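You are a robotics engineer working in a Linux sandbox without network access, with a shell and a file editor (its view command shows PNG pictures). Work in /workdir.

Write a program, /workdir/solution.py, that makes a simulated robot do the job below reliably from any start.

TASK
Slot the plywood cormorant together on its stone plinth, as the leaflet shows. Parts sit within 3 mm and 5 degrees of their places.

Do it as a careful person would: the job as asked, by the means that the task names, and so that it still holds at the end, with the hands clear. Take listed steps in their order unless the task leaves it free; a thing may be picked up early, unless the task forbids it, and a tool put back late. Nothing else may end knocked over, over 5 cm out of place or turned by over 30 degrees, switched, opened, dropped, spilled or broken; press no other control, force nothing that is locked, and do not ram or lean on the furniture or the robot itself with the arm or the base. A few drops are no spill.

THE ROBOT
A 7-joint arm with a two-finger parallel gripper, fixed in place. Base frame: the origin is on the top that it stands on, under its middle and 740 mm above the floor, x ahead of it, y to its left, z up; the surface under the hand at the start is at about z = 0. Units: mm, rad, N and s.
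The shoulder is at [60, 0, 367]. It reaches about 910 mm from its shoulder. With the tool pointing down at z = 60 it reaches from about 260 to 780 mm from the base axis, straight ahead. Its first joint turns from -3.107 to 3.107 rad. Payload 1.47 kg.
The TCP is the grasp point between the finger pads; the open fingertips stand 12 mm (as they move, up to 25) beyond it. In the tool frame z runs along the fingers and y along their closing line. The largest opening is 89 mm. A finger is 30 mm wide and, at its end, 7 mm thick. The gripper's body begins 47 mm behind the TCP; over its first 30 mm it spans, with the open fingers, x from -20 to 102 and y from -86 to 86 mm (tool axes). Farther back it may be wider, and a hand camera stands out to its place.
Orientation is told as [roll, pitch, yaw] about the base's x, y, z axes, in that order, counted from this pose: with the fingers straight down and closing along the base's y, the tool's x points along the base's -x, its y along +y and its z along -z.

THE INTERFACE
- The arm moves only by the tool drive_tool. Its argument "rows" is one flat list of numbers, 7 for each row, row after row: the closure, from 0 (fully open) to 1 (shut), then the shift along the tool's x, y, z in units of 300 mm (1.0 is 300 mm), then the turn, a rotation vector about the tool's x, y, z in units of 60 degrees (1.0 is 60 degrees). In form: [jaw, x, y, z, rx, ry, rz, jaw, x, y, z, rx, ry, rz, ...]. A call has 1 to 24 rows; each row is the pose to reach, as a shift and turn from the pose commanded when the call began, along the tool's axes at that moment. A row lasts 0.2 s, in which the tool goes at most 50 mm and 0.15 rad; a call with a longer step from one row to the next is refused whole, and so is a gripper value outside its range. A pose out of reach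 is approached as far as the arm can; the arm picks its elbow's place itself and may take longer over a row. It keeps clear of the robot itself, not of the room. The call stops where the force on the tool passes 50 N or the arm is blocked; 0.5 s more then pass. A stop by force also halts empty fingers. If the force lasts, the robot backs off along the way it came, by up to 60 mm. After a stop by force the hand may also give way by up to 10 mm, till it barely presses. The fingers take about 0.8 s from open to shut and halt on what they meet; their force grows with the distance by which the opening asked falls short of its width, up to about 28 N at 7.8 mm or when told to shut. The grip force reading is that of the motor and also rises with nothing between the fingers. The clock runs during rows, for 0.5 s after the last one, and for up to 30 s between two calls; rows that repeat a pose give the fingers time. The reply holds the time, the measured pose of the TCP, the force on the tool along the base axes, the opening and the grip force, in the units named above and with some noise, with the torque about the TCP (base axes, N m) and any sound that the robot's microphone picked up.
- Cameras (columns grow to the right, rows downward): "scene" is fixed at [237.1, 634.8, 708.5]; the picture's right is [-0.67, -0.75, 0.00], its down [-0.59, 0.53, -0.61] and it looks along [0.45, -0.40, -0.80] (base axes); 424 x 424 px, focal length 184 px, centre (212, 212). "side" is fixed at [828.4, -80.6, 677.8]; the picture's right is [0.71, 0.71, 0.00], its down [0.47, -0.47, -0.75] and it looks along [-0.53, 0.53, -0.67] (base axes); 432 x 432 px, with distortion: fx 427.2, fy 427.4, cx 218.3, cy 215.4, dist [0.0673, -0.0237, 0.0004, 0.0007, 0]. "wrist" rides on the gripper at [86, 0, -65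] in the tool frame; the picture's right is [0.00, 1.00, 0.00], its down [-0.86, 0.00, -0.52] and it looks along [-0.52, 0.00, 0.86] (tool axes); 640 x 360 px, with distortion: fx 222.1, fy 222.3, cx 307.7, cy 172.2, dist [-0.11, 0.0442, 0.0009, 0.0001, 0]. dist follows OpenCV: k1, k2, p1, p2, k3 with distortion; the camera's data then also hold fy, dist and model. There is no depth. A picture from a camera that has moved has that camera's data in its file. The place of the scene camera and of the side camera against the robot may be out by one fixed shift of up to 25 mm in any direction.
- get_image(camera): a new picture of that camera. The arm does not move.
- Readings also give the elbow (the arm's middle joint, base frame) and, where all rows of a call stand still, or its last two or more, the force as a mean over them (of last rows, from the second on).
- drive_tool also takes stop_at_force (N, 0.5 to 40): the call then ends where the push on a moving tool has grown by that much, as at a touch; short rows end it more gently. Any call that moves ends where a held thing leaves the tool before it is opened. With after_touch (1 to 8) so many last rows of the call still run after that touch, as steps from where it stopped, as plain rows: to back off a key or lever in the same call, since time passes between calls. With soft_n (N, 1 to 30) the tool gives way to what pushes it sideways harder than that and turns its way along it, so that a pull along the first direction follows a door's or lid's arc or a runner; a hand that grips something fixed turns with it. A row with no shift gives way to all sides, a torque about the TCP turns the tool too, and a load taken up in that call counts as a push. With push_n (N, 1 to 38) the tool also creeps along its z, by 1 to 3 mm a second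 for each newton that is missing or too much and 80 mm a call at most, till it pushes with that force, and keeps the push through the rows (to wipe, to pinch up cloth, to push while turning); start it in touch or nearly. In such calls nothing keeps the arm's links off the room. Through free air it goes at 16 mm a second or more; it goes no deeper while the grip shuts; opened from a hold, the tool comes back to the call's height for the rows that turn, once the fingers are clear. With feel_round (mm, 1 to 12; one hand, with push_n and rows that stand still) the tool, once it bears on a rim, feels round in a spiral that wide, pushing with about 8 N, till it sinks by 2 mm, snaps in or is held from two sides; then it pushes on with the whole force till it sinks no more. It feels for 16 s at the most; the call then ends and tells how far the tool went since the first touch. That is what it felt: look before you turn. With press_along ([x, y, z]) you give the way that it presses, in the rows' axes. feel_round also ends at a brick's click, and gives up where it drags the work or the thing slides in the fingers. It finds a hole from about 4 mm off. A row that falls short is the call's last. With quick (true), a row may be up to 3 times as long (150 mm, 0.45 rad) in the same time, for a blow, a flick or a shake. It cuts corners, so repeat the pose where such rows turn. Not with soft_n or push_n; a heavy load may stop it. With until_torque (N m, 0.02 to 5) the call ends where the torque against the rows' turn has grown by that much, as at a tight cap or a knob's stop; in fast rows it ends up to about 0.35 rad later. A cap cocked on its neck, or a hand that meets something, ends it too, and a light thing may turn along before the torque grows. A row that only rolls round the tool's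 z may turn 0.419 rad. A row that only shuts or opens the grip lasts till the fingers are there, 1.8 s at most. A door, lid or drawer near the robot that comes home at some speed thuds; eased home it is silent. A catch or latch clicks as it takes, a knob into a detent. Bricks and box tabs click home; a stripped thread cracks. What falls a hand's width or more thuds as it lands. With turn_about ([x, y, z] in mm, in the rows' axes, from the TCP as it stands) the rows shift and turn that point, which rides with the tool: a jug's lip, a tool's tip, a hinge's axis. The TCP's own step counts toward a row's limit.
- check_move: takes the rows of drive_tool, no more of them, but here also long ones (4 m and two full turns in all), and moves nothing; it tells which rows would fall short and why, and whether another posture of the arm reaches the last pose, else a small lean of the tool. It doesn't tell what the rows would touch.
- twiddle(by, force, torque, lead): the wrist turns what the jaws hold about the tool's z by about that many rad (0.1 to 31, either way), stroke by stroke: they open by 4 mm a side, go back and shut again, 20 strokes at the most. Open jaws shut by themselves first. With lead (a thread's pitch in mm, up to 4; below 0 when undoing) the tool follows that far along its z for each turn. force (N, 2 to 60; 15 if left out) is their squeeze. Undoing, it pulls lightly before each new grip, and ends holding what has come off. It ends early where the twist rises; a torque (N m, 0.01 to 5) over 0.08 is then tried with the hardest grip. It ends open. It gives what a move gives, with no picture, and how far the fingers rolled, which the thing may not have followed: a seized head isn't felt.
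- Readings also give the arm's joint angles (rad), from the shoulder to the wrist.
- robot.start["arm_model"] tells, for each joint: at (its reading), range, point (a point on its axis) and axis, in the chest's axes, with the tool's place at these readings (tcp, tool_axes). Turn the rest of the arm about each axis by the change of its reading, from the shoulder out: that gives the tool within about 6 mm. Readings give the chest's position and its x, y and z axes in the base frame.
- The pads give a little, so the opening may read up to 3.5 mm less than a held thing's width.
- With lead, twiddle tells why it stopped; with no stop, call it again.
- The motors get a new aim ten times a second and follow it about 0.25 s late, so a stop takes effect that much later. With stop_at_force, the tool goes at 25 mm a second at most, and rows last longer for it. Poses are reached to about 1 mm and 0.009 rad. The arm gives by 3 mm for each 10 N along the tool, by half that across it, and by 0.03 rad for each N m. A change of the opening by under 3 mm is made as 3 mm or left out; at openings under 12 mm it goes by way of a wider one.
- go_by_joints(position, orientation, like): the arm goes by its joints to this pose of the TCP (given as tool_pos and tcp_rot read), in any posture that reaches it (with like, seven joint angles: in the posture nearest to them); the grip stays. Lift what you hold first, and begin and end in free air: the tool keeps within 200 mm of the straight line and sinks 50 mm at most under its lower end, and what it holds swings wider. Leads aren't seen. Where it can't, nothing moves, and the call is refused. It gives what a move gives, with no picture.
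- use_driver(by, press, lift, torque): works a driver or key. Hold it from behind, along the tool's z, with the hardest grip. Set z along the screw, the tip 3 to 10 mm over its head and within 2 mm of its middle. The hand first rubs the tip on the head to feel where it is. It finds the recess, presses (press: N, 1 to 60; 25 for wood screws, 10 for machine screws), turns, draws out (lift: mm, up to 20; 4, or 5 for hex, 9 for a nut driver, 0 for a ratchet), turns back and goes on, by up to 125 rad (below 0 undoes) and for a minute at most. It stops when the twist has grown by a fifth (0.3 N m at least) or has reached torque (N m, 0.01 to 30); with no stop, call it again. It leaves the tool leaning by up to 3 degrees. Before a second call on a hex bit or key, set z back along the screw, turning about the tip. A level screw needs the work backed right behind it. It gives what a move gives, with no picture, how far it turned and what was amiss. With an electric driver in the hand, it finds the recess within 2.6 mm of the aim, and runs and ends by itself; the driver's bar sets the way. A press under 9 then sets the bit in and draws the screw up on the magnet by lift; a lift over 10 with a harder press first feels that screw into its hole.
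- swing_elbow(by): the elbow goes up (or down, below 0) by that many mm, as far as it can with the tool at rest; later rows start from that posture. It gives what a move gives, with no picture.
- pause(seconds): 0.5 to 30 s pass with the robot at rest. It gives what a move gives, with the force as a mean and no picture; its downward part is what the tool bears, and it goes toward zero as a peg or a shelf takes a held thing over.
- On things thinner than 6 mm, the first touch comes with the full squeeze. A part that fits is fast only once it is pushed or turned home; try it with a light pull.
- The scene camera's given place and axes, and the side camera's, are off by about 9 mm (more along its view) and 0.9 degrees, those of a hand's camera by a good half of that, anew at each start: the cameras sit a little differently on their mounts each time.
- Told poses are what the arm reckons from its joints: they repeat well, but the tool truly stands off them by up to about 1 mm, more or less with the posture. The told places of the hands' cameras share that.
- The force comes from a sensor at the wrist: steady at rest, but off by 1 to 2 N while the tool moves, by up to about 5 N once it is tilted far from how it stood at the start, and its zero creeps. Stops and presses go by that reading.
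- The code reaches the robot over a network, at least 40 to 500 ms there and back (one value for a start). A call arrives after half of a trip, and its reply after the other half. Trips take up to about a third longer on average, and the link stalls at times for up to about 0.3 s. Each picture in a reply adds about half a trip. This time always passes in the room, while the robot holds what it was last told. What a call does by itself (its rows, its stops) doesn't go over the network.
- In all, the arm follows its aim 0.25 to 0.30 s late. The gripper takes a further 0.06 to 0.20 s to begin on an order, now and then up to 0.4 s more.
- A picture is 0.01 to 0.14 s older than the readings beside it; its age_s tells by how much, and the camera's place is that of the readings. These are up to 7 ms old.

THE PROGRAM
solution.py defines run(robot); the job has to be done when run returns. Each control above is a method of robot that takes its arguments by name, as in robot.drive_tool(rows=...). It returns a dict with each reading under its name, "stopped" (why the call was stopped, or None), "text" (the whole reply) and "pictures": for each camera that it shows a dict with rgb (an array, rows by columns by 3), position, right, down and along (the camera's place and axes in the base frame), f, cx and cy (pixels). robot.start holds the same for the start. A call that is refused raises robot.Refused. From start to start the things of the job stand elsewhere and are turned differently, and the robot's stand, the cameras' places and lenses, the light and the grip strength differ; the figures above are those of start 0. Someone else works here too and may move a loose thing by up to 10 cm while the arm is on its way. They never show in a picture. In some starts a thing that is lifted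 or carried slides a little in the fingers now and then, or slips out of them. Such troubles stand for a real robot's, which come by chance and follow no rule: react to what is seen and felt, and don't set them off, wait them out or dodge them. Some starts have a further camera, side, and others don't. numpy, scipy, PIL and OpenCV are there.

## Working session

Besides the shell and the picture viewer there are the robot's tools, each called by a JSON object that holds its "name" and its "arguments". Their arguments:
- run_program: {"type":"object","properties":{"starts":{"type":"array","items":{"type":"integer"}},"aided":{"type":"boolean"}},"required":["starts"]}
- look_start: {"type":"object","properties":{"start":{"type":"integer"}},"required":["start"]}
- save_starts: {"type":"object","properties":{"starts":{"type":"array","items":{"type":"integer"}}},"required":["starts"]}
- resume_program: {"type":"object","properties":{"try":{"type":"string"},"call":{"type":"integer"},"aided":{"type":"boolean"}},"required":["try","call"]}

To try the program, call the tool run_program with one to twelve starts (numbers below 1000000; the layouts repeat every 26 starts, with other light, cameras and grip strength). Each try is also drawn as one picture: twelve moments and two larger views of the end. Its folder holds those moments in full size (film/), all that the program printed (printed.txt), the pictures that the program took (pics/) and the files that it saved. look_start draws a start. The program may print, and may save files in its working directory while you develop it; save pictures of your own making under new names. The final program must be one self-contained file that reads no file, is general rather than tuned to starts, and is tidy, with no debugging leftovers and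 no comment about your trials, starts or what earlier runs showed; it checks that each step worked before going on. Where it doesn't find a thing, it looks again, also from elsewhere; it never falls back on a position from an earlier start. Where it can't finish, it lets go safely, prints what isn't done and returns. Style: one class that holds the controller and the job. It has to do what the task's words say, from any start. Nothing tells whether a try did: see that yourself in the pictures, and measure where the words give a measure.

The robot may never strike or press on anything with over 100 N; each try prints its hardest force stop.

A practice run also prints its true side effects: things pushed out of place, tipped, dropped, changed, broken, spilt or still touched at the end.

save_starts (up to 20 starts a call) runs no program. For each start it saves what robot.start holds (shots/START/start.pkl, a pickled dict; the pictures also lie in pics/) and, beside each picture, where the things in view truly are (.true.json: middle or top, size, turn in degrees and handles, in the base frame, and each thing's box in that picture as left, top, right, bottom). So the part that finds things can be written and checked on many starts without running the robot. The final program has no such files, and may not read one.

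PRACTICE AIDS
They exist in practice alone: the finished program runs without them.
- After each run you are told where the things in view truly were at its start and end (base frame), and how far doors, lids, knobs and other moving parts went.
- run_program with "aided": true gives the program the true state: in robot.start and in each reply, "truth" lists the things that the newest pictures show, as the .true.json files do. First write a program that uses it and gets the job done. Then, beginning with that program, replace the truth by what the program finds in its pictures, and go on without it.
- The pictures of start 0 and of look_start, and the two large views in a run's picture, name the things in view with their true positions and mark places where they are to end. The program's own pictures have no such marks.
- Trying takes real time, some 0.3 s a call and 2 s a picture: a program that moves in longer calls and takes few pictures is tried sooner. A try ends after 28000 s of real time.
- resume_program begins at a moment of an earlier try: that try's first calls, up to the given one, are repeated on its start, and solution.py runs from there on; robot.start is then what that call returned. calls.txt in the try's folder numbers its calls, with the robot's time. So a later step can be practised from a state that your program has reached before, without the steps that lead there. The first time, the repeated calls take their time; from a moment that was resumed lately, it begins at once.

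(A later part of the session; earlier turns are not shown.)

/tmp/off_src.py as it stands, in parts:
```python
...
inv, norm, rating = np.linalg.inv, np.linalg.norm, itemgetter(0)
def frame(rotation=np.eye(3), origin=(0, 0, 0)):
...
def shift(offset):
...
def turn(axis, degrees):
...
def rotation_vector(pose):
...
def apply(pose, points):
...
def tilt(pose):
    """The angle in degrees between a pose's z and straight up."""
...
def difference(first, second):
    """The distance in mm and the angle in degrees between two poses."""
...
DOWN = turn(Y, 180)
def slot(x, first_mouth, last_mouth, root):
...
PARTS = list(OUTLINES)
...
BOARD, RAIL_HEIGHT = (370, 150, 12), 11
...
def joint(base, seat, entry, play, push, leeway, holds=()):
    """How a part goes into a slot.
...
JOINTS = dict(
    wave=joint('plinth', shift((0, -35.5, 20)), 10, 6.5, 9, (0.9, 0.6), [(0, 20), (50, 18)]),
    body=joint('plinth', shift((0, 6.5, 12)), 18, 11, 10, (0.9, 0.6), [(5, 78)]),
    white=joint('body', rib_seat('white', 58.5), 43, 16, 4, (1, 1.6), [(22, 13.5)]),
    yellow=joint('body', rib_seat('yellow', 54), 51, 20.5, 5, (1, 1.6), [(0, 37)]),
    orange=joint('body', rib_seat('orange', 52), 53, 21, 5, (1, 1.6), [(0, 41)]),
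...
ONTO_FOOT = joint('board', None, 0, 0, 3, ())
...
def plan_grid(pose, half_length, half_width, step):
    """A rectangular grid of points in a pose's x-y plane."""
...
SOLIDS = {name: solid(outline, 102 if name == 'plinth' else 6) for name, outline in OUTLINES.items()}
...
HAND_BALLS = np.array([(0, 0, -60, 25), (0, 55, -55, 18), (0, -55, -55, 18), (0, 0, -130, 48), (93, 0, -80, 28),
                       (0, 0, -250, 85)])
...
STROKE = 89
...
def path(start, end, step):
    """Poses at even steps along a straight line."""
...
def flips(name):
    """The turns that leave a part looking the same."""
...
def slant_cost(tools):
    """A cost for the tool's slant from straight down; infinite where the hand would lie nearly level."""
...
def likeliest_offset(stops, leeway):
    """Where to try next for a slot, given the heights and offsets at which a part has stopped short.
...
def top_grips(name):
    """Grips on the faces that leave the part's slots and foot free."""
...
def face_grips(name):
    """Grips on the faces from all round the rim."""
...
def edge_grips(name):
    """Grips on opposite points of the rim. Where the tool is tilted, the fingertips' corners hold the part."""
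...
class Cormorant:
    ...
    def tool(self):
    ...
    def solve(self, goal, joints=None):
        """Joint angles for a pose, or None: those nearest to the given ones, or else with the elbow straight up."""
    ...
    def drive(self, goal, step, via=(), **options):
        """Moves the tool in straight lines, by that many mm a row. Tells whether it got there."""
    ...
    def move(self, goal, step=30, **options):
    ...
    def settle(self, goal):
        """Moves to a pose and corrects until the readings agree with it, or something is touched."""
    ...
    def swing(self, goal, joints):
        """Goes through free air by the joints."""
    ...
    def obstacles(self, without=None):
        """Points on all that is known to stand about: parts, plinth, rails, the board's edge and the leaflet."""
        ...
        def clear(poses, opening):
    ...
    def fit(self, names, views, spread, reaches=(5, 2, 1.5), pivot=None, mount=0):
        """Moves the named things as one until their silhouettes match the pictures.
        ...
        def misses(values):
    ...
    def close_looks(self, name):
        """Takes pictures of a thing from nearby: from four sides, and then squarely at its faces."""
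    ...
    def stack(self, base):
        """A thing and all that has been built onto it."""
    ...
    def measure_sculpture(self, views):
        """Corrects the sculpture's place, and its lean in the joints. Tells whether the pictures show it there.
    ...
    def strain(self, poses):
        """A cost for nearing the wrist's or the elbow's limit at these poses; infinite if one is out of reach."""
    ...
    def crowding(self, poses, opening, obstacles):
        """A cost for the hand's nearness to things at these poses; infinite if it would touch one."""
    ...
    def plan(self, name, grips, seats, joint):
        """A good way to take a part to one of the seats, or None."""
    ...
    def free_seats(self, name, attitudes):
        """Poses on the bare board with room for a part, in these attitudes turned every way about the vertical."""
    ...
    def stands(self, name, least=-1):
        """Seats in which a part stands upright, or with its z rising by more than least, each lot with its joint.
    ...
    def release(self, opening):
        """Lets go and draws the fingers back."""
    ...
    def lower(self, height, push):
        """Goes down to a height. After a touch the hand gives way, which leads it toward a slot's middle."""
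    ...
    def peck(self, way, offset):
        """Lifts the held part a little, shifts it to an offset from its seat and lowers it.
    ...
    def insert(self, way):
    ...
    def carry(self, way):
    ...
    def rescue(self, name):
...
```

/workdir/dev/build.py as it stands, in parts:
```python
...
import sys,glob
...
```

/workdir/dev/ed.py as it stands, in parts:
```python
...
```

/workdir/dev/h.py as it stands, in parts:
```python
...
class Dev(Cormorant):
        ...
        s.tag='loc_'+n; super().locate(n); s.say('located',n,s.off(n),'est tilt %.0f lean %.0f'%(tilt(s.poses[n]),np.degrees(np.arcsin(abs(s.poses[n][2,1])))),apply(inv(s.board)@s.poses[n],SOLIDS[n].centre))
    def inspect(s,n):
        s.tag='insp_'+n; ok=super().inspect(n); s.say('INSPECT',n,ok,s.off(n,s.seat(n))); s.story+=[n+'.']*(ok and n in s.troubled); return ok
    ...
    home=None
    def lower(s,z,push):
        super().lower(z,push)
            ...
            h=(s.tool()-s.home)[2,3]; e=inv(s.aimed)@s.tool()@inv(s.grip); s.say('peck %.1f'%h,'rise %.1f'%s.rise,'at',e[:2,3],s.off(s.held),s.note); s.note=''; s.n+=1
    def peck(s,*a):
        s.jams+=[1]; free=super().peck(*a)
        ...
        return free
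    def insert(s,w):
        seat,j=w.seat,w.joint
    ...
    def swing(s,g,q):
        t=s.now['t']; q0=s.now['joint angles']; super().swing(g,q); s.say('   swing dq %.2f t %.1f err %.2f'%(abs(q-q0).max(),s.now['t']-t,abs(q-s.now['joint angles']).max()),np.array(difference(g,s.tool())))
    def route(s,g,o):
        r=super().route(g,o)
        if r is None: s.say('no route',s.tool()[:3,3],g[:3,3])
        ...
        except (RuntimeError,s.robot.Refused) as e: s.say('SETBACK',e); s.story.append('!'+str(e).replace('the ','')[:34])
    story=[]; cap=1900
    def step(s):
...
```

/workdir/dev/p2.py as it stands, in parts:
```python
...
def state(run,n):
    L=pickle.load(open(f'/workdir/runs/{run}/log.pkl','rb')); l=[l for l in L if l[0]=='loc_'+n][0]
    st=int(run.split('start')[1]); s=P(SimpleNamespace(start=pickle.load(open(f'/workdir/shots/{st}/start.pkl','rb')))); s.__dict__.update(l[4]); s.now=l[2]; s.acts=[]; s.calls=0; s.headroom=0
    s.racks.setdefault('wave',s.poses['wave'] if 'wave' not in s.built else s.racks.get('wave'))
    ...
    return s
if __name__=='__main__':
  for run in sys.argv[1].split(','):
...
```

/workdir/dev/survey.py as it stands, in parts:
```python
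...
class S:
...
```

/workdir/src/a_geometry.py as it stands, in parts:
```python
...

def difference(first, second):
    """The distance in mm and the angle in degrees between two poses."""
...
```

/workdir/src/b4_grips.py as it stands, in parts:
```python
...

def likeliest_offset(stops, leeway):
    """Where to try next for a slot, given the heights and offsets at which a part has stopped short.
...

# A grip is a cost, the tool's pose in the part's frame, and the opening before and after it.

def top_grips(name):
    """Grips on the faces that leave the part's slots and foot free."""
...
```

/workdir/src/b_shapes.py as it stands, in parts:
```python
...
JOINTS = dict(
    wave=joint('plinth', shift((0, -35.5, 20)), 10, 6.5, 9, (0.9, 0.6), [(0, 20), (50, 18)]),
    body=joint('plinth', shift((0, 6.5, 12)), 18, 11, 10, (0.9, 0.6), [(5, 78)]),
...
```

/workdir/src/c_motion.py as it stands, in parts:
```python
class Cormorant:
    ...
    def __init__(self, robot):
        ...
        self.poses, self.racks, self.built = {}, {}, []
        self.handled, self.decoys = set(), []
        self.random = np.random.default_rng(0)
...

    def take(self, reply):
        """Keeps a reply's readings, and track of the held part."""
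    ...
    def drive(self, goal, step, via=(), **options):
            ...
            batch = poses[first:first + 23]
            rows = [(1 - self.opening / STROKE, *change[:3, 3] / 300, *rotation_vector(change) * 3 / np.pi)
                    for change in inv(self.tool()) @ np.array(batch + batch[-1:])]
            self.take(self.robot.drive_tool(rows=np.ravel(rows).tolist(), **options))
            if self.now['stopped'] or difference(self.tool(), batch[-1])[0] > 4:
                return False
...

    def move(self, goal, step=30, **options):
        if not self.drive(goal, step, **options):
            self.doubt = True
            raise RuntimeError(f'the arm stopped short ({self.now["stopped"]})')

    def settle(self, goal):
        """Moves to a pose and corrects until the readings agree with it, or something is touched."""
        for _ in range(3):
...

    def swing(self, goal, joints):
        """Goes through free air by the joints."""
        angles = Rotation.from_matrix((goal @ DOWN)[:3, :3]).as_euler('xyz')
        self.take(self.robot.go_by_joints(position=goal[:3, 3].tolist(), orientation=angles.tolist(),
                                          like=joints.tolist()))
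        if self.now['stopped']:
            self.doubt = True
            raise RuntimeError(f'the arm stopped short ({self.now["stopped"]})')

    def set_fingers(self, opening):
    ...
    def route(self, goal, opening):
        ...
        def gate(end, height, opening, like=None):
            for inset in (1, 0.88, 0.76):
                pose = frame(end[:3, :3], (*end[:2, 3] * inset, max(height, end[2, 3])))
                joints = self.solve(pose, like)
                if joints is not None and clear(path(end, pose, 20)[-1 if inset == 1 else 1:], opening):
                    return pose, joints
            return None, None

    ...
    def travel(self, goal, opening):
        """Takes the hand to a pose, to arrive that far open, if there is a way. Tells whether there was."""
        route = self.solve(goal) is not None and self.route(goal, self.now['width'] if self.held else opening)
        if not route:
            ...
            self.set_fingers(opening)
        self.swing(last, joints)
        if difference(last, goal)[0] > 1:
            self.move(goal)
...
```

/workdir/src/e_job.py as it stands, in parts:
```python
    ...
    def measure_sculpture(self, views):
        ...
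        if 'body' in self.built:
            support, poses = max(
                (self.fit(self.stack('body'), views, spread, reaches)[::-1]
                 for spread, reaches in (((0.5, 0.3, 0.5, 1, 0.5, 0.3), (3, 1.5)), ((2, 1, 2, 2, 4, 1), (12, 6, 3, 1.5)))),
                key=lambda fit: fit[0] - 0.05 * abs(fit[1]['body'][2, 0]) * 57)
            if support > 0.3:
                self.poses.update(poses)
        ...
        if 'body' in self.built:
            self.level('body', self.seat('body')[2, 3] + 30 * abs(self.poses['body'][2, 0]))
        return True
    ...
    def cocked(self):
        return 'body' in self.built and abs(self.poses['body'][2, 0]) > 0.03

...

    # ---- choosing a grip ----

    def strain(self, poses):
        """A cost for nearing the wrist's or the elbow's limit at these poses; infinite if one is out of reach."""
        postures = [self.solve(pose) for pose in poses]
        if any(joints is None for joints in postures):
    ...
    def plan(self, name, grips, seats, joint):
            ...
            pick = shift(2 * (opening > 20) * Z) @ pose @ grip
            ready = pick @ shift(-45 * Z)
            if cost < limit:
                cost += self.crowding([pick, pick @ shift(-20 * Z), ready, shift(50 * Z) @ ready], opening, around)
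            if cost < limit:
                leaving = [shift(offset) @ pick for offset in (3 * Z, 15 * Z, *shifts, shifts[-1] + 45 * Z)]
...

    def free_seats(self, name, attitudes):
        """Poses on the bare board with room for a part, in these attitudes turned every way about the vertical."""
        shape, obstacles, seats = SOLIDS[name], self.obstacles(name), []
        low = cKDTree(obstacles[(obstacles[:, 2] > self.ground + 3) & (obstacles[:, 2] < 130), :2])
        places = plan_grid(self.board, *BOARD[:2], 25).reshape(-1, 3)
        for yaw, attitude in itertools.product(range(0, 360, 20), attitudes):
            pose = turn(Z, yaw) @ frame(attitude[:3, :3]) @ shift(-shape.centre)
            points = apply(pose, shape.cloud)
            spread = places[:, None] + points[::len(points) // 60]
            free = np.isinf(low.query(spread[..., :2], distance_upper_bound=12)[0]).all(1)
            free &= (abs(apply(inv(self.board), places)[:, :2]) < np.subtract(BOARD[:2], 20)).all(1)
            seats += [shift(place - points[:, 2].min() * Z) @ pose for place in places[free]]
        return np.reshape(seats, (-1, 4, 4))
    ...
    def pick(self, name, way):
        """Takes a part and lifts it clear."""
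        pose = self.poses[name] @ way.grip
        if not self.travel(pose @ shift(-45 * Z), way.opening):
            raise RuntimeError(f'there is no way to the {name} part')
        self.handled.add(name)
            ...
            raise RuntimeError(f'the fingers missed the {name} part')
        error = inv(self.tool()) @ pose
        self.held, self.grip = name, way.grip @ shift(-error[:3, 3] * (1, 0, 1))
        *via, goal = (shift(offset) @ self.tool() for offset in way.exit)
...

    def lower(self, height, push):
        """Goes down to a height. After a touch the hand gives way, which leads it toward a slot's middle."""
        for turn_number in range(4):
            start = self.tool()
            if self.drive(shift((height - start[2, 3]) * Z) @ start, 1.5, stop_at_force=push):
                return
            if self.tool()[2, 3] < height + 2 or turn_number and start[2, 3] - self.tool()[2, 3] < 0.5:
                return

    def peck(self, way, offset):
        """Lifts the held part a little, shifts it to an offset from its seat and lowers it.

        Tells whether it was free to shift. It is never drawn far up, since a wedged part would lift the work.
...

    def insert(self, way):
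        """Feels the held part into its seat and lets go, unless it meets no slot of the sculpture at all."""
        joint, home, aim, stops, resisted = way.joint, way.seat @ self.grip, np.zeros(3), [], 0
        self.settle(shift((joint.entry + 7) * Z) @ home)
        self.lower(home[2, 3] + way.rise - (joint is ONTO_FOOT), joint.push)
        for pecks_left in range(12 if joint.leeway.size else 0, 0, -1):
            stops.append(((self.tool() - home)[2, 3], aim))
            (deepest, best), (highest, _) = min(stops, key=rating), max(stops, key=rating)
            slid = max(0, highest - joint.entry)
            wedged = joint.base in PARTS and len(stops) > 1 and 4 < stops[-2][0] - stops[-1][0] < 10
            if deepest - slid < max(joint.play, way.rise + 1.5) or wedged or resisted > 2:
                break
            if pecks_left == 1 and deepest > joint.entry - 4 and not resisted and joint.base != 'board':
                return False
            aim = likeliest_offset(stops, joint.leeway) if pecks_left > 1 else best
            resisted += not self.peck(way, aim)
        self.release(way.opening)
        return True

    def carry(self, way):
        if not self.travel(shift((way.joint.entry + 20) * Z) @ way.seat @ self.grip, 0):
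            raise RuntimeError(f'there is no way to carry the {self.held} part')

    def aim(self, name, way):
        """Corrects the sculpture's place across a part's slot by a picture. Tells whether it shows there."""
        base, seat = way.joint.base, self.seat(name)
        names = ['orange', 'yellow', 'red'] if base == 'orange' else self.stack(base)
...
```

```bash
cd /workdir; grep -h -A14 "picked body" runs/019*/full.txt runs/020*/full.txt | grep -E "picked body|peck|INSPECT body|SETBACK" | sed -E 's/  +/ /g; s/\[ /[/g; s/ \]/]/g' | cut -c1-100 | head -120
```

```text
131 picked body 5.9 [-0.6 -0.4 0.6] tilt 0
143 peck 14.8 rise 0.0 at [0. -0.] [-1.2 -0.7 0.] tilt 1
150 peck 0.2 rise 0.0 at [0. 1.2] [-1.1 -1.1 -0.3] tilt 0
161 INSPECT body True [-0.8 0.5 -0.2] tilt 0
124 picked body 6.1 [-0.7 0.4 -0.2] tilt 0
138 peck -0.0 rise 0.0 at [0. 0.] [-1. 0.6 -0.1] tilt 0
148 INSPECT body True [-0.8 0.5 -0.2] tilt 0
281 picked body 6.0 [-0.4 -0.5 0.2] tilt 0
296 peck 18.0 rise 0.0 at [0. 0.] [-1. -0.6 -0.1] tilt 0
307 peck 14.7 rise 0.0 at [0. 1.2] [-1.1 -0.2 0.1] tilt 1
317 peck 17.9 rise 0.0 at [0. -1.2] [-0.6 -0.2 -0.] tilt 0
328 peck 17.5 rise 0.0 at [1.8 0.] [-0.5 -0.8 0.4] tilt 0
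338 peck 0.7 rise 0.0 at [-1.8 -0.] [-0.7 -0.7 0.2] tilt 0
349 INSPECT body True [0.2 0.5 -0.1] tilt 0
135 picked body 6.0 [-0.5 1.1 0.5] tilt 0
148 peck 0.2 rise 0.0 at [-0. 0.] [-0.3 0.5 -0.3] tilt 0
158 INSPECT body True [-0.5 0.6 -0.2] tilt 0
150 picked body 6.0 [-0.9 1.4 0.3] tilt 0
165 peck -0.0 rise 0.0 at [0. -0.] [-0.3 0.9 -0.1] tilt 0
185 INSPECT body True [-0.8 0.5 -0.2] tilt 0
127 picked body 6.0 [-0.5 0.9 0.1] tilt 0
138 peck 0.3 rise 0.0 at [0. 0.] [0.3 0.8 -0.5] tilt 0
152 INSPECT body True [0.2 0.5 -0.2] tilt 0
159 picked body 6.1 [-0.4 1.9 -0.3] tilt 1
174 peck 0.7 rise 0.0 at [0. 0.] [-0.6 0.9 -0.8] tilt 0
185 INSPECT body True [-0.5 0.6 -0.2] tilt 0
240 picked body 6.1 [-1.4 1.7 0.8] tilt 0
255 peck 0.1 rise 0.0 at [0. 0.] [-0.6 1.6 0.8] tilt 1
265 INSPECT body True [-0.8 -0.5 -0.2] tilt 0
127 picked body 5.9 [-1.6 2.2 -9.9] tilt 0
141 peck 9.8 rise 0.0 at [0. 0.] [-0.9 1. -10.] tilt 0
148 peck 24.5 rise 0.0 at [-0. 1.2] [-1.1 1.1 -9.7] tilt 1
156 peck 24.0 rise 0.0 at [0. 0.] [-1.1 1.7 -9.2] tilt 0
165 INSPECT body True [-0.5 0.6 -0.2] tilt 0
556 picked body 72.2 [1.3 0.8 1.3] tilt 107
580 SETBACK the body part slipped out of the fingers
681 picked body 20.3 [-1.9 0. 0.4] tilt 77
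705 peck 0.7 rise 0.0 at [-0. -0.] [1. 0. -0.1] tilt 3
746 picked body 5.9 [0.7 0.1 -10.] tilt 0
759 peck 10.0 rise 0.0 at [0. 0.] [1.2 1.2 -10.1] tilt 0
767 peck 9.7 rise 0.0 at [0. 1.2] [0.7 0.8 -9.8] tilt 1
778 peck 10.1 rise 0.0 at [-0. -1.2] [0.9 1.3 -10.3] tilt 1
787 peck 25.4 rise 0.0 at [1.8 -0.] [1.6 1. -9.5] tilt 1
796 peck 9.9 rise 0.0 at [0. 1.2] [0.8 1.2 -10.1] tilt 1
805 INSPECT body True [0.2 -0.1 -0.2] tilt 0
251 picked body 6.1 [0.1 0.7 -0.1] tilt 0
266 peck 1.5 rise 0.0 at [0. 0.] [0.2 0.9 -0.6] tilt 1
283 INSPECT body True [0.3 -0.5 -0.2] tilt 0
129 picked body 6.1 [0. 0.3 -0.1] tilt 0
142 peck -0.0 rise 0.0 at [0. 0.] [-0. -0.3 -0.1] tilt 1
158 INSPECT body True [0.2 0.5 -0.2] tilt 0
128 picked body 5.9 [0.2 2.4 -0.] tilt 0
141 peck 0.6 rise 0.0 at [0. 0.] [-0. 1.3 0.3] tilt 1
155 INSPECT body True [-0.8 0.5 -0.2] tilt 0
124 picked body 6.0 [-3.1 0.9 -22.2] tilt 3
138 peck 27.1 rise 0.0 at [18. -5.1] [-7.5 0.7 -18.1] tilt 17 
154 peck 27.5 rise 0.0 at [9.8 -4.8] [-9.6 1.1 -17.6] tilt 22 
168 peck 23.7 rise 0.0 at [14.7 -2.5] [-11.6 0.2 -14.7] tilt 31 
183 peck 21.5 rise 0.0 at [17.2 -1.6] [-13.1 0.6 -12.5] tilt 38 R
197 peck 15.1 rise 0.0 at [26.3 -2.3] [-14.4 0.2 -9.2] tilt 48 R
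120 picked body 6.1 [-0.4 0.5 -0.] tilt 0
132 peck 0.2 rise 0.0 at [1. -0.3] [-0.3 0.5 -0.3] tilt 0 
146 INSPECT body True [0.2 0.5 -0.2] tilt 0
165 picked body 6.0 [-0.2 -0.4 0.] tilt 0
178 peck 0.3 rise 0.0 at [-0.1 0.5] [-0.5 -0.1 0.5] tilt 0 
189 INSPECT body True [-0.8 0.5 -0.2] tilt 0
233 picked body 6.0 [-0.4 0.6 -0.3] tilt 0
244 peck 0.5 rise 0.0 at [0.5 0.] [-0.8 -0. 0.4] tilt 0 
255 INSPECT body True [-0.5 0.6 -0.2] tilt 0
130 picked body 6.0 [-1.6 -0. 0.7] tilt 0
143 peck 0.8 rise 0.0 at [0.9 0.1] [-1.3 -0.3 0.1] tilt 1 
160 INSPECT body True [-0.8 0.5 -0.2] tilt 0
136 picked body 6.1 [-0.9 0.6 -0.] tilt 0
153 peck 0.3 rise 0.0 at [-0.1 0.1] [-0.6 0.4 -0.5] tilt 0 
168 INSPECT body True [-0.8 0.5 -0.2] tilt 0
223 picked body 6.1 [-0.4 0.3 0.6] tilt 0
235 peck 0.4 rise 0.0 at [0. 0.1] [-0.7 0.4 0.5] tilt 0 
249 INSPECT body True [-0.8 0.5 -0.2] tilt 0
124 picked body 6.1 [-0.1 -0.7 0.3] tilt 0
126 SETBACK DROP body
127 picked body 5.9 [-0.5 1.4 -0.1] tilt 0
136 peck 0.2 rise 0.0 at [0.1 -0.9] [-1. 1.9 -0.3] tilt 0 
145 INSPECT body True [-0.5 0.6 -0.2] tilt 0
139 picked body 5.9 [0.9 1. 0.4] tilt 0
153 peck 0.2 rise 0.0 at [-0.2 -0.9] [1.2 1. 0.7] tilt 1 
163 INSPECT body True [0.3 -0.5 -0.2] tilt 0
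122 picked body 5.9 [0.3 1.9 0.9] tilt 0
134 peck -0.4 rise 0.0 at [-1. -0.3] [-0.5 1.2 0.3] tilt 1 
143 INSPECT body True [-0.5 0.6 -0.1] tilt 0
140 picked body 6.0 [-0.2 -0.1 0.4] tilt 0
152 peck -0.0 rise 0.0 at [0.4 -0.] [0. 0.7 -0.2] tilt 0 
169 INSPECT body True [0.2 0.5 -0.2] tilt 0
```

```bash
cd /workdir/dev; cat > q3.py <<'E'
from p2 import *
def last_state(run,n):
    L=pickle.load(open(f'/workdir/runs/{run}/log.pkl','rb')); i=max(i for i,l in enumerate(L[:-8]) if l[0]=='loc_'+n); l=L[i]
    st=int(run.split('start')[1]); s=P(SimpleNamespace(start=pickle.load(open(f'/workdir/shots/{st}/start.pkl','rb')))); s.__dict__.update(l[4]); s.now=l[2]; s.acts=[]; s.calls=0; s.headroom=0
    return s,L,i
if __name__=='__main__':
  ims=[]
  for run in ('020_start10','020_start20'):
    s,L,i=last_state(run,'body'); ims+=[L[i][3]['rgb'],L[i-2][3]['rgb']]
    pose=s.poses['body']; others=s.obstacles('body'); around=np.vstack([others,apply(pose,SOLIDS['body'].cloud)])
    for kind,gs in (('face',face_grips('body')),('edge',edge_grips('body'))):
        gs=list(gs); ok=[]
        for c,g,o in gs:
            if slant_cost(pose@g)==np.inf: continue
            pick=shift(2*(o>20)*Z)@pose@g; ready=pick@shift(-45*Z)
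            a=s.crowding([pick,pick@shift(-20*Z),ready,shift(50*Z)@ready],o,around)
            if a<np.inf:
                b=s.crowding([shift(h*Z)@pick for h in (3,15,45,90)],max(6,o-12),others); st=s.strain([pick,ready,shift(45*Z)@pick]); ok.append((c,a,b,st,o,180-tilt(pick),*g[:3,3]))
        print(run,kind,len(gs),len(ok)); print(np.array(ok)[:12])
    print([len(x[0]) for x in s.stands('body')],len(s.free_seats('body',[pose])),len(s.free_seats('body',[turn(X,90)])))
  cv2.imwrite('/workdir/tmp/q3.png',np.vstack([np.hstack(ims[:2]),np.hstack(ims[2:])])[...,::-1])
E
OMP_NUM_THREADS=1 python q3.py
```

```text
020_start10 face 276 0
[]
020_start10 edge 15928 1483
[[ 3.12  4.38  0.28  0.54 72.   15.6   0.   21.22 14.65]
 [ 3.12  0.    0.     inf 72.   46.25  0.   21.22 11.78]
 [ 3.12  0.42  0.    0.03 72.   19.19  0.   21.62 12.95]
 [ 3.12  0.    0.     inf 72.   52.85  0.   21.62 13.49]
 [ 3.12  0.    0.    0.06 72.   33.6   0.   20.88  7.61]
 [ 3.12  0.    0.    0.05 72.   39.03  0.   20.09  5.95]
 [ 3.12  0.    0.     inf 72.   46.25  0.   21.22 11.78]
 [ 3.12  4.38  0.28  0.02 72.   15.6   0.   21.22 14.65]
 [ 3.12  0.    0.     inf 72.   52.85  0.   21.62 13.49]
 [ 3.12  0.42  0.    0.03 72.   19.19  0.   21.62 12.95]
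 [ 3.12  0.    0.    0.06 72.   33.6   0.   20.88  7.61]
 [ 3.12  0.    0.    0.05 72.   39.03  0.   20.09  5.95]]
[2, 0] 0 0
020_start20 face 276 0
[]
020_start20 edge 15928 88
[[  1.8    5.06   0.     0.04  40.    28.58   0.    24.79  40.27]
 [  1.8    8.37   2.77   0.04  40.    21.61   0.    24.79  40.73]
 [  1.8    5.06   0.     0.85  40.    28.58   0.    24.79  40.27]
 [  1.66   7.6    0.     0.04  40.    28.58   0.    24.79  43.27]
 [  1.66   7.39   1.8    0.04  40.    21.61   0.    24.79  43.73]
 [  1.66   7.6    0.     0.84  40.    28.58   0.    24.79  43.27]
 [  4.31   8.61   0.      inf  43.96  26.64 -70.53  24.59  78.7 ]
 [  4.31   8.61   0.     0.    43.96  26.64 -70.53  24.59  78.7 ]
 [  5.14   8.93   0.      inf  44.01  27.   -68.96  24.59  78.37]
 [  5.14   8.93   0.     0.    44.01  27.   -68.96  24.59  78.37]
 [  4.75   5.28    inf    inf  56.47  24.51 -48.13  23.53  80.06]
 [  4.75   5.28    inf   0.08  56.47  24.51 -48.13  23.53  80.06]]
[2, 0] 0 0
```

View /workdir/tmp/q3.png

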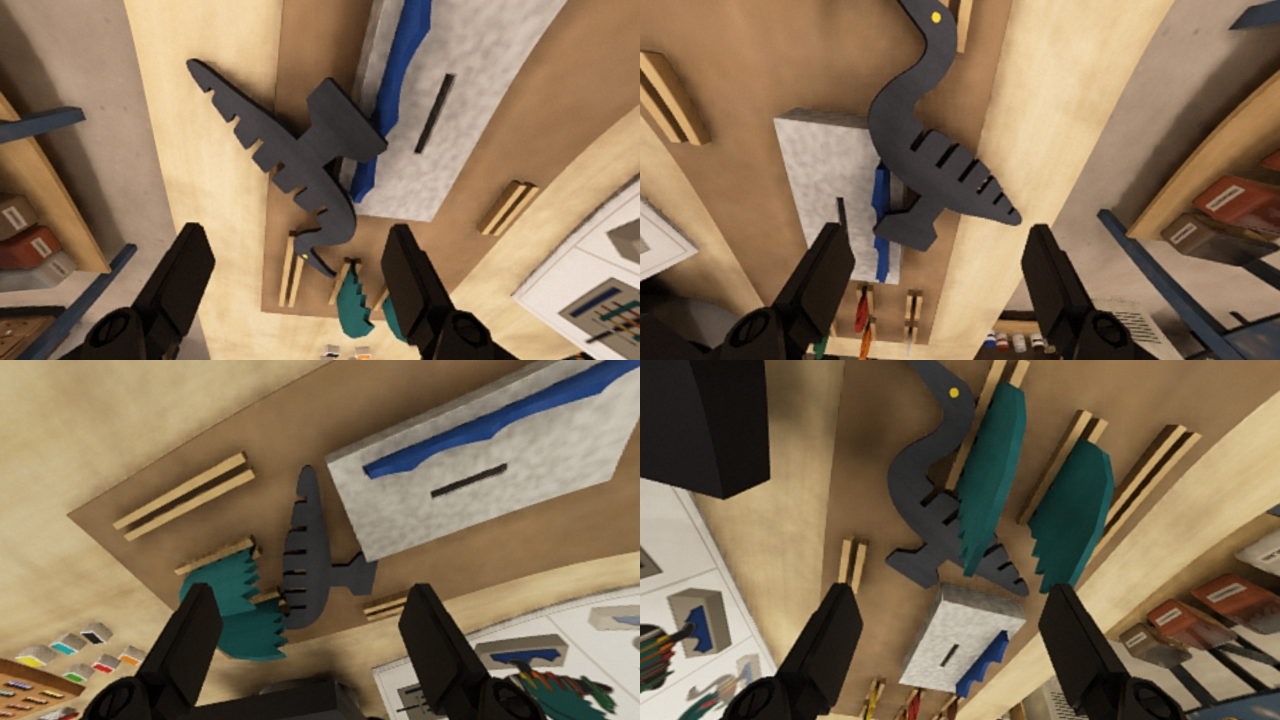

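```bash
cd /workdir/dev; cat > e4.py <<'E'
from ed import *
# --- the arm
sub(M,'''    def take(self, reply):''','''    def posture(self, pose, like=None):
        """Joint angles for a pose, or None. Near its own stand the robot is asked whether it has the room."""
        joints = self.solve(pose, like)
        near = norm(apply(pose, HAND_BALLS[:, :3])[:, :2], axis=1).min() < 300
        if joints is not None and near and 'no clear posture' in self.robot.check_move(rows=self.rows([pose]))['text']:
            return None
        return joints

    def rows(self, poses):
        return np.ravel([(1 - self.opening / STROKE, *change[:3, 3] / 300, *rotation_vector(change) * 3 / np.pi)
                         for change in inv(self.tool()) @ np.array(poses)]).tolist()

    def take(self, reply):''')
between(M,'''            rows = [(1 - self.opening''','''            if self.now['stopped'] or''','''            self.take(self.robot.drive_tool(rows=self.rows(batch + batch[-1:]), **options))
''')
between(M,'''    def move(self''','''    def settle(''','''    def move(self, goal, step=30, via=(), **options):
        """Moves through free air. A single line that the arm cannot follow is done by the joints."""
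        if self.drive(goal, step, via, **options):
            return
        joints = self.solve(goal, self.now['joint angles'])
        if self.now['stopped'] or via or joints is None or not self.swing(goal, joints):
            self.doubt = True
            raise RuntimeError(f'the arm stopped short ({self.now["stopped"] or "out of reach"})')

''')
between(M,'''    def swing(self''','''        if self.now['stopped']:
            self.doubt''','''    def swing(self, goal, joints):
        """Goes through free air by the joints. Tells whether the arm found a way."""
        angles = Rotation.from_matrix((goal @ DOWN)[:3, :3]).as_euler('xyz')
        try:
            self.take(self.robot.go_by_joints(position=goal[:3, 3].tolist(), orientation=angles.tolist(),
                                              like=joints.tolist()))
        except self.robot.Refused:
            return False
''')
sub(M,'''            raise RuntimeError(f'the arm stopped short ({self.now["stopped"]})')

    def set_fingers''','''            raise RuntimeError(f'the arm stopped short ({self.now["stopped"]})')
        return True

    def set_fingers''')
sub(M,'''            for inset in (1, 0.88, 0.76):
                pose = frame(end[:3, :3], (*end[:2, 3] * inset, max(height, end[2, 3])))
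                joints = self.solve(pose, like)
                if joints is not None and clear(path(end, pose, 20)[-1 if inset == 1 else 1:], opening):
                    return pose, joints
''','''            for scale in (1, 0.88, 0.76, 1.15, 1.3):
                pose = frame(end[:3, :3], (*end[:2, 3] * scale, max(height, end[2, 3])))
                if clear(path(end, pose, 20)[-1 if scale == 1 else 1:], opening):
                    joints = self.posture(pose, like)
                    if joints is not None:
                        return pose, joints
''')
sub(M,"route = self.solve(goal) is not None and","route = self.posture(goal) is not None and")
sub(M,'''        self.swing(last, joints)
        if diff''','''        if not self.swing(last, joints):
            self.move(last, via=between[5:-3:5])
        if diff''')
sub(J,"postures = [self.solve(pose) for pose in poses]","postures = [self.posture(pose) for pose in poses]")
# --- grips that failed
sub(M,"self.handled, self.decoys = set(), []","self.handled, self.decoys, self.misses = set(), [], []")
sub(J,'''            ready = pick @ shift(-45 * Z)
            if cost < limit:
''','''            ready = pick @ shift(-45 * Z)
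            if cost < limit:
                cost += 5 * sum(max(difference(pick, miss)) < 12 for miss in self.misses)
''')
sub(J,'''        pose = self.poses[name] @ way.grip
        if not self.travel''','''        pose = self.poses[name] @ way.grip
        self.misses.append(pose)
        if not self.travel''')
sub(J,'''        error = inv(self.tool()) @ pose
''','''        self.misses.pop()
        error = inv(self.tool()) @ pose
''')
sub(J,'''"""Takes a part and lifts it clear."""''','''"""Takes a part and lifts it clear. A grip that fails is remembered as a miss."""''')
# --- the body lies on rails
between(J,'''    def free_seats(''','''        for yaw, attitude in''','''    def free_seats(self, name, attitudes):
        """Poses on the board with room for a part, in these attitudes turned every way about the vertical.

        The body is too large for the bare patches and may lie on empty racks.
        """
        shape, obstacles, seats = SOLIDS[name], self.obstacles(name), []
        level = self.board @ shift(RAIL_HEIGHT * (name == 'body') * Z)
        low = cKDTree(obstacles[(obstacles[:, 2] > level[2, 3] + 3) & (obstacles[:, 2] < 130), :2])
        places = plan_grid(level, BOARD[0] - 20, BOARD[1] - 25, 25).reshape(-1, 3)
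''')
sub(J,'''            free &= (abs(apply(inv(self.board), places)[:, :2]) < np.subtract(BOARD[:2], 20)).all(1)
''','')
# --- inserting
sub(B,"10, 6.5, 9, (0.9, 0.6)","10, 2.3, 9, (0.9, 0.6)")
between(G,'def likeliest_offset','''

# A grip is''','''def likeliest_offset(stops, joint):
    """Where to try next for a slot, given the heights and offsets at which a part has stopped short.

    A foot that has dipped into the plinth is only off along its slot. Of two slots that cross, a much deeper stop
    shows that one was met, and the higher ones that none was.
    """
    offsets = plan_grid(np.eye(4), 5, 5, 0.2)
    belief = (1 + ((offsets / (3, 2.2, 1)) ** 2).sum(2)) ** -3
    heights = np.array([height for height, _ in stops])
    for height, aim in stops:
        along, across = np.moveaxis(np.exp(-((offsets - aim)[..., :2] / joint.leeway / 1.1) ** 4), 2, 0)
        belief *= 1.01 - along * across
        if joint.base == 'plinth' and height < joint.entry - 4:
            belief *= 0.001 + across
        elif np.ptp(heights) > 10:
            belief *= 0.05 + ((1 - along) * (1 - across) if height > heights.min() + 10 else abs(along - across))
    return offsets.reshape(-1, 3)[gaussian_filter(belief, 3 * joint.leeway[::-1], mode='constant').argmax()]
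''')
sub(J,"likeliest_offset(stops, joint.leeway)","likeliest_offset(stops, joint)")
E
python e4.py; cd ..; python dev/build.py; python dev/pk.py 020 | head -60; grep -h "peck" runs/020*/full.txt | awk '{print $3}' | sort -n | tail -12
```

```text
1401 lines
start10 body t124 | 27.1[18. -5.1][-7.5 0.7 -18.1] tilt 17  ; 27.5[9.8 -4.8] ; 23.7[14.7 -2.5] ; 21.5[17.2 -1.6] ; 15.1[26.3 -2.3] | INSPECT body False
start13 yellow t384 | 1.8[-0.2 0.2][-1.1 -1.3 -1.8] tilt 1  ; 18.4[0.4 -0.4] | INSPECT yellow True
start13 orange t430 | 25.3[0.1 0.3][1.1 1.2 -0.3] tilt 0  ; 26.8[-0.9 0.8] ; 25.2[0.9 -0.9] ; 26.9[0.7 2.7] ; 14.7[-0.4 -2.] | INSPECT orange True
start13 wing1 t869 | 11.1[-0.6 0.2][-1.2 -1.1 -0.3] tilt 6  ; 11.1[-0.9 0.2] ; 0.9[-0.2 -0.6] ; 13.6[0.2 -0.3] ; 0.1[-1.6 -0.4] | INSPECT wing1 True
start14 wave t100 | 10.1[0.1 0.6][0.7 0.9 -0.1] tilt 1  ; 3.2[-0.9 -1.2] | INSPECT wave True
start14 white t461 | 1.5[-0.6 -1.5][1.4 0.5 0.1] tilt 90  ; -0.6[-0.1 0.1] ; -0.1[-0.2 -0.] | INSPECT white True
start16 brown t495 | 21.6[-0.8 0.6][-1.1 -0.1 -5.4] tilt 0  ; 21.6[-1.6 -0.] ; 12.7[2.3 0.1] | INSPECT brown True
start17 yellow t1182 | 0.6[0.6 0.4][-0.2 0.7 -0.6] tilt 1  ; 18.7[-0.5 -0.4] | INSPECT yellow True
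_start2 orange t535 | 2.4[0.6 0.2][-0.8 0.7 -0.4] tilt 1  ; 14.0[0.4 -0.8] | INSPECT orange True
_start2 tail t762 | 11.0[0.1 0.2][-0.1 1.2 -0.] tilt 0  ; 0.5[1.2 -1.2] | INSPECT tail True
_start2 wing2 t883 | 13.2[1.5 -1.6][-0.3 -0.7 0.] tilt 2  ; 0.0[-1.2 0.5] | INSPECT wing2 True
start24 brown t663 | 2.1[-0.3 2.1][1.9 -0.1 -0.4] tilt 90  ; 0.5[-0.2 0.] ; 9.6[0.6 -0.6] | INSPECT brown True
start25 white t187 | 18.8[-1.6 -0.2][1.9 0.4 -0.] tilt 1  ; 0.4[-1. 0.2] | INSPECT white True
_start4 orange t425 | 25.4[0.3 -0.5][-2.9 1.5 0.6] tilt 0  ; 25.5[-1.9 -0.3] ; 7.8[1.2 0.6] | INSPECT orange True
_start4 brown t1148 | 1.7[0.6 -0.4][1. -0.5 -1.7] tilt 29  ; 12.3[-0.4 0.2] | INSPECT brown True
_start7 white t286 | 22.1[-0.2 0.7][0.6 -0.4 -3.3] tilt 2  ; 3.0[-1.7 1.3] | INSPECT white True
_start7 brown t640 | 16.0[1.7 -0.5][2.1 -0.4 -0.3] tilt 0  ; 13.1[-1.7 -0.6] | INSPECT brown True
_start7 tail t706 | 15.2[0.5 -0.7][1.8 -0.4 -0.] tilt 0  ; 16.2[0.7 0.5] ; -0.1[-1.1 0.1] | INSPECT tail True
21.6
21.6
22.1
23.7
25.2
25.3
25.4
25.5
26.8
26.9
27.1
27.5
```

```bash
cd /workdir/dev; cat > e5.py <<'E'
from ed import *
sub(G,'''def likeliest_offset(''','''def dipped(joint, height):
    """Whether a foot that stops at this height is partly in the plinth's slot."""
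    return joint.base == 'plinth' and height < joint.entry - 4


def likeliest_offset(''')
sub(G,'''        if joint.base == 'plinth' and height < joint.entry - 4:
            belief *= 0.001 + across''','''        if dipped(joint, height):
            belief *= 0.1 + across''')
sub(G,"plinth is only off along its slot. Of two slots that cross, a much deeper stop\n    shows","plinth is likely off along its slot. Of two slots that cross, a much deeper stop\n    shows")
between(J,'    def lower(','    def peck(','''    def lower(self, height, push):
        """Goes down to a height. After a touch the hand gives way, which leads it toward a slot's middle."""
        above = self.tool()
        for turn_number in range(4):
            start = self.tool()
            if self.drive(shift((height - start[2, 3]) * Z) @ start, 1.5, stop_at_force=push):
                return
            sunk, strayed = (start - self.tool())[2, 3], norm((above - self.tool())[:2, 3])
            if self.tool()[2, 3] < height + 2 or turn_number and sunk < 0.5 or strayed > 5:
                return

''')
between(J,'    def insert(','    def carry(','''    def insert(self, way):
        """Feels the held part into its seat and lets go. Tells whether it did.

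        It keeps hold of a part that meets no slot of the sculpture at all, or that has slid far in the fingers.
        """
        joint, home, aim, stops, resisted = way.joint, way.seat @ self.grip, np.zeros(3), [], 0
        self.settle(shift((joint.entry + 7) * Z) @ home)
        self.lower(home[2, 3] + way.rise - (joint is ONTO_FOOT), joint.push)
        for pecks_left in range(12 if joint.leeway.size else 0, 0, -1):
            offset = apply(inv(way.seat), (way.seat + self.tool() - home)[:3, 3])
            stops.append(((self.tool() - home)[2, 3], offset if dipped(joint, offset[2]) else aim))
            (deepest, best), (highest, _) = min(stops, key=rating), max(stops, key=rating)
            slid = max(0, highest - joint.entry)
            wedged = joint.base in PARTS and len(stops) > 1 and 4 < stops[-2][0] - stops[-1][0] < 10
            if deepest - slid < max(joint.play, way.rise + 1.5) or wedged or resisted > 2:
                break
            outside = joint.base != 'board' and deepest > joint.entry - 4 and not resisted
            if outside and (pecks_left == 1 or slid > 14 or norm((offset - aim)[:2]) > 5):
                self.grip = shift(slid * Z) @ self.grip
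                return False
            aim = likeliest_offset(stops, joint) if pecks_left > 1 else best * (1, 1, 0)
            resisted += not self.peck(way, aim)
        self.release(way.opening)
        return True

''')
E
python e5.py; cd ..; python dev/build.py; cd dev; cat >> p1.py <<'E'
E
sed -i 's/^class P(Cormorant):/class P(Cormorant):\n    def posture(s,p,like=None): return s.solve(p,like)/' p1.py
cat > q4.py <<'E'
from q3 import *
for run in ('020_start10','020_start20'):
    s,L,i=last_state(run,'body'); n='body'; t=time.process_time()
    for k in range(4):
        w=s.plan(n,top_grips(n),[s.seat(n)@q for q in flips(n)],JOINTS[n])
        if w: s.acts.append('OK'); break
        try: s.rescue(n)
        except RuntimeError as e: s.acts.append('NONE'); break
        s.acts.append(str(apply(inv(s.board)@s.poses[n],SOLIDS[n].centre).round()))
    print(run[4:],n,*s.acts,'%.0fs'%(time.process_time()-t),flush=True)
E
export OMP_NUM_THREADS=1; python q4.py; (python p1.py 0 > /tmp/p10.txt 2>&1 & python p1.py 1 > /tmp/p11.txt 2>&1; wait); cat /tmp/p10.txt /tmp/p11.txt
```

```text
1414 lines
start10 body board(edge a90 r0 t21>25) [ 146. -102.   14.] rack(edge a3 r0 t50>41) [ 92. 117.  77.] OK 240s
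start20 body board(edge a90 r0 t22>25) [-352.  123.   14.] rack(edge a3 r0 t32>58) [ -89. -119.   77.] OK 27s
Still running in the background as job /tmp/bash_jobs.1000/d2faa7af6152 (pid 7273).
```

```bash
cat /tmp/p10.txt /tmp/p11.txt | cut -c1-150
```

```text
11 orange 55 [158. 120.  19.] foot(edge a0 r0 t22>36) OK 3s
11 tail 0 [192.  67.  24.] rack(edge a0 r0 t39>58) OK 3s
11 white 0 [185.  60.  22.] rack(face a60 r1 t56>50) OK 2s
11 wing2 61 [  9. 103.  26.] rack(edge a74 r0 t52>49) OK 21s
12 body 85 [102.  51.  14.] rack(edge a3 r0 t35>59) OK 6s
12 orange 78 [-174.  -66.   11.] foot(edge a30 r0 t39>49) OK 6s
14 brown 89 [131.  77.   9.] board(edge a90 r1 t1>0) foot(edge a30 r0 t62>38) OK 62s
14 red 90 [136.  67.   4.] foot(edge a30 r0 t32>59) OK 4s
14 wave 69 [-177.   91.   12.] rack(edge a90 r0 t32>59) OK 4s
14 wing1 90 [-7. 79. 33.] rack(edge a5 r3 t32>61) OK 17s
15 tail 89 [-288.   34.   16.] board(edge a90 r1 t25>25) foot(edge a0 r0 t50>46) OK 85s
15 wing1 62 [232.   0.  31.] rack(edge a5 r0 t25>43) OK 4s
2 tail 79 [-183.    6.   16.] board(edge a90 r1 t11>0) foot(edge a0 r0 t50>46) OK 71s
2 wing1 0 [277. -10.  38.] rack(face a101 r0 t8>56) board(face a101 r0 t13>13) OK 46s
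2 yellow 78 [-141.   17.   11.] foot(edge a0 r0 t44>42) OK 5s
5 wing1 82 [243.  86.  10.] board(edge a90 r0 t19>25) rack(edge a5 r0 t32>60) OK 36s
5 yellow 89 [ 2. 96.  4.] foot(edge a0 r0 t49>42) OK 5s
8 tail 77 [-335.   13.   11.] foot(edge a0 r0 t61>46) OK 2s
8 wing1 68 [-21.  46.  22.] rack(edge a74 r0 t35>62) OK 6s
9 brown 90 [-154.  -65.    4.] board(edge a90 r2 t32>32) rack(edge a60 r6 t50>40) OK 33s
9 red 0 [-35. -28.  90.] rack(edge a0 r0 t34>34) OK 1s
9 wing2 90 [155.  -4.   4.] board(edge a90 r1 t25>25) rack(edge a5 r0 t50>51) OK 25s
12 brown 89 [-133.  -33.    4.] board(edge a90 r1 t25>25) foot(edge a0 r0 t32>58) OK 55s
12 red 70 [-142.  -82.   13.] rack(edge a60 r6 t51>57) OK 4s
12 wave 88 [ 195. -136.    4.] rack(edge a90 r0 t50>41) board(edge a90 r0 t29>29) board(edge a93 r0 t34>34) OK 270s
12 wing2 82 [232.   3.  20.] rack(edge a101 r0 t52>39) OK 15s
14 body 90 [-68.  -1.  33.] rack(edge a3 r0 t50>40) OK 8s
14 white 35 [206. 122.  20.] board(edge a90 r2 t14>50) foot(edge a0 r0 t50>40) OK 38s
15 brown 89 [-192. -140.    4.] board(edge a90 r1 t25>25) foot(edge a0 r0 t56>34) OK 40s
15 red 76 [-296.  -78.   10.] foot(edge a0 r0 t40>50) OK 10s
15 wing2 90 [232.   7.  15.] rack(edge a74 r0 t32>62) OK 9s
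2 white 64 [-307.  -92.   14.] board(edge a90 r1 t7>25) foot(edge a0 r0 t50>42) OK 59s
5 tail 75 [-172.    7.   10.] rack(edge a70 r1 t19>60) OK 3s
6 wing1 64 [-96.  43.  21.] rack(edge a5 r4 t20>64) OK 7s
8 white 90 [-115. -105.    5.] foot(edge a30 r0 t50>54) OK 4s
8 yellow 75 [-194.   15.   12.] rack(edge a60 r0 t54>52) OK 2s
9 tail 74 [-246.  -13.   12.] foot(edge a0 r0 t35>40) OK 1s
9 yellow 76 [-196.   70.   10.] board(edge a90 r0 t11>25) foot(edge a0 r0 t50>40) OK 27s
```

```bash
cd /workdir/dev; cat > e6.py <<'E'
from ed import *
between(J,'    def inspect(','    # ---- choosing a grip','''    def seated(self, name, views):
        """Whether the pictures show a part to sit in its seat, or None if they do not show it near there."""
        seat, centre = self.seat(name), shift(SOLIDS[name].centre)
        self.poses[name] = seat
        poses, support = self.fit([name], views, (2, 2, 3, 2, 2, 2), pivot=seat @ centre)
        distance, angle = difference(seat @ centre, poses[name] @ centre)
        return bool(distance < 2.5 and angle < 4.5) if support > 0.4 else None

    def inspect(self, name):
        """Tells whether a part is seen to sit in its seat, and counts it as built if so.

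        If the second wing has displaced the first, both are taken up again.
        """
        views = []
        for view in self.close_looks(name):
            views.append(view)
            if len(views) > 1 and self.measure_sculpture(views) and self.seated(name, views):
                self.built.append(name)
                if name == 'wing2' and self.seated('wing1', views) is False:
                    del self.built[-2:]
                return True
        return False

''')
between(J,'''            support, poses = max(
                (self.fit(self.stack('body')''','''            if support > 0.3:''','''            fits = (self.fit(self.stack('body'), views, (0.5, 0.3, 0.5, 1, 0.5, 0.3), (3, 1.5)),
                    self.fit(self.stack('body'), views, (2, 1, 2, 2, 4, 1), (12, 6, 3, 1.5)))
            poses, support = max(fits, key=lambda fit: fit[1] - 0.05 * pitch(fit[0]['body']))
''')
sub(J,"self.seat('body')[2, 3] + 30 * abs(self.poses['body'][2, 0]))","self.seat('body')[2, 3] + 30 * np.radians(pitch(self.poses['body'])))")
sub(J,"abs(self.poses['body'][2, 0]) > 0.03","pitch(self.poses['body']) > 1.7")
sub(A,'''def difference(''','''def pitch(pose):
    """The angle in degrees between a pose's x and the level."""
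    return np.degrees(np.arcsin(min(1, abs(pose[2, 0]))))


def difference(''')
E
python e6.py; cd ..; grep -n "pitch" src/*.py; python dev/build.py; cd dev; cat > q5.py <<'E'
from p2 import *
for f in sorted(glob.glob('/workdir/runs/019*/log.pkl')+glob.glob('/workdir/runs/020*/log.pkl')):
    L=pickle.load(open(f,'rb'))
    if L[-1][0]!='insp_wing2': continue
    ls=[]
    for l in L[::-1]:
        if l[0]!='insp_wing2': break
        ls.insert(0,l)
    st=int(f.split('start')[1].split('/')[0]); s=P(SimpleNamespace(start=pickle.load(open(f'/workdir/shots/{st}/start.pkl','rb')))); s.__dict__.update(ls[-1][4]); s.doubt=False
    views=[O.view(s,l) for l in ls]; s.measure_sculpture(views); s.built.append('wing2'); s.poses['wing2']=s.seat('wing2'); o=[]
    for n in ('wing2','wing1'):
        seat,c=s.seat(n),shift(SOLIDS[n].centre); s.poses[n]=seat; p,sup=s.fit([n],views,(2,2,3,2,2,2),pivot=seat@c); o+=[sup,*difference(seat@c,p[n]@c)]
    print(f.split('/')[-2],len(views),np.array(o))
E
OMP_NUM_THREADS=1 python q5.py
```

```text
src/a_geometry.py:66:def pitch(pose):
src/b2_solids.py:126:def viewpoint(target, distance, yaw, pitch=0, roll=0, slant=0.3):
src/b2_solids.py:128:    attitude = turn(Z, yaw) @ turn(X, 180) @ turn(Y, pitch) @ turn(X, roll)
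src/e_job.py:12:        for azimuth, pitch in itertools.product((25, -20, 70), (-25, -5)):
src/e_job.py:14:            pose = shift(60 * X) @ turn(Z, azimuth) @ shift((400, 0, 430)) @ turn(Y, pitch) @ turn(X, 180)
src/e_job.py:39:        views += self.tour(viewpoint(apply(plinth, 30 * Z), distance, azimuth + yaw, pitch, roll)
src/e_job.py:40:                           for distance, yaw, pitch, roll in ((320, 135, 0, 0), (300, 90, 10, 20), (290, 45, -20, 0),
src/e_job.py:178:            poses, support = max(fits, key=lambda fit: fit[1] - 0.05 * pitch(fit[0]['body']))
src/e_job.py:187:            self.level('body', self.seat('body')[2, 3] + 30 * np.radians(pitch(self.poses['body'])))
src/e_job.py:195:        return 'body' in self.built and pitch(self.poses['body']) > 1.7
1427 lines
019_start11 2 [0.76 0.53 0.5  0.91 0.31 0.37]
019_start12 2 [0.76 1.23 0.4  0.62 0.54 0.23]
019_start14 2 [0.74 0.7  1.19 0.64 0.91 0.52]
019_start18 2 [0.68 0.68 0.43 0.76 0.45 0.58]
019_start21 2 [0.74 0.95 0.8  0.85 0.84 0.36]
019_start22 2 [0.52 0.58 0.75 0.75 0.66 0.19]
019_start23 2 [0.79 0.87 0.42 0.76 0.57 0.3 ]
019_start24 2 [0.68 0.46 0.42 0.76 0.57 0.63]
019_start3 2 [0.7  0.69 0.65 0.68 0.69 0.87]
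019_start5 2 [0.74 0.59 0.21 0.85 0.22 0.15]
019_start8 2 [0.76 0.19 0.51 0.81 0.33 0.52]
020_start13 2 [0.79 1.07 0.28 0.88 0.62 0.39]
020_start15 2 [0.8  1.55 0.46 0.91 1.34 0.74]
020_start16 2 [0.82 1.4  0.78 0.86 0.98 0.78]
020_start17 2 [0.73 0.64 0.32 0.49 0.48 0.31]
020_start2 2 [0.75 1.04 0.49 0.72 0.76 0.25]
020_start24 2 [0.64 1.35 0.47 0.69 1.39 0.83]
020_start4 2 [0.78 0.57 0.08 0.91 0.56 0.31]
020_start7 2 [0.83 1.28 0.57 0.84 1.   0.76]
```

```bash
cd /workdir; sed -i 's/^def pitch(pose)/def slope(pose)/' src/a_geometry.py; sed -i 's/ pitch(/ slope(/g; s/(pitch(/(slope(/g' src/e_job.py; grep -n "slope" src/*.py | cut -c1-110; cd dev; python - <<'E'
from ed import *
sub(H,"t=s.now['t']; q0=s.now['joint angles']; super().swing(g,q); s.say(","t=s.now['t']; q0=s.now['joint angles']\n        if not super().swing(g,q): s.say('REFUSED',q0,q); s.story.append('REFUSED'); return False\n        s.say(")
sub(H,"np.array(difference(g,s.tool())))\n","np.array(difference(g,s.tool()))); return True\n    def posture(s,p,like=None):\n        q=super().posture(p,like)\n        if q is None and s.solve(p,like) is not None: s.say('   barred',p[:3,3])\n        return q\n")
sub(H,"cap=1900","cap=2300")
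E
cd ..; python dev/build.py h drop
```

```text
src/a_geometry.py:66:def slope(pose):
src/b4_grips.py:76:    slopes = np.degrees(np.arccos(np.clip(np.minimum(squareness, squareness.T), -1, 1)))
src/b4_grips.py:78:    for one, other in sorted(np.argwhere((slopes < 24) & (widths > 15) & (widths < 82)), ke
src/b4_grips.py:83:            cost = 0.2 * slopes[one, other] + 0.05 * norm(np.cross(shape.centre - middle, a
src/d_vision.py:107:        slope = -gaussian_filter1d(np.einsum('nsc,nc->ns', colour, contrast), 3, axis=1, o
src/d_vision.py:108:        fine = np.where(abs(np.arange(len(steps)) - rough[:, None]) <= 6, slope, -1).argma
src/d_vision.py:109:        before, peak, after = (slope[rows, fine + k] for k in (-1, 0, 1))
src/e_job.py:178:            poses, support = max(fits, key=lambda fit: fit[1] - 0.05 * slope(fit[0]['body']))
src/e_job.py:187:            self.level('body', self.seat('body')[2, 3] + 30 * np.radians(slope(self.poses['bo
src/e_job.py:195:        return 'body' in self.built and slope(self.poses['body']) > 1.7
1552 lines
```

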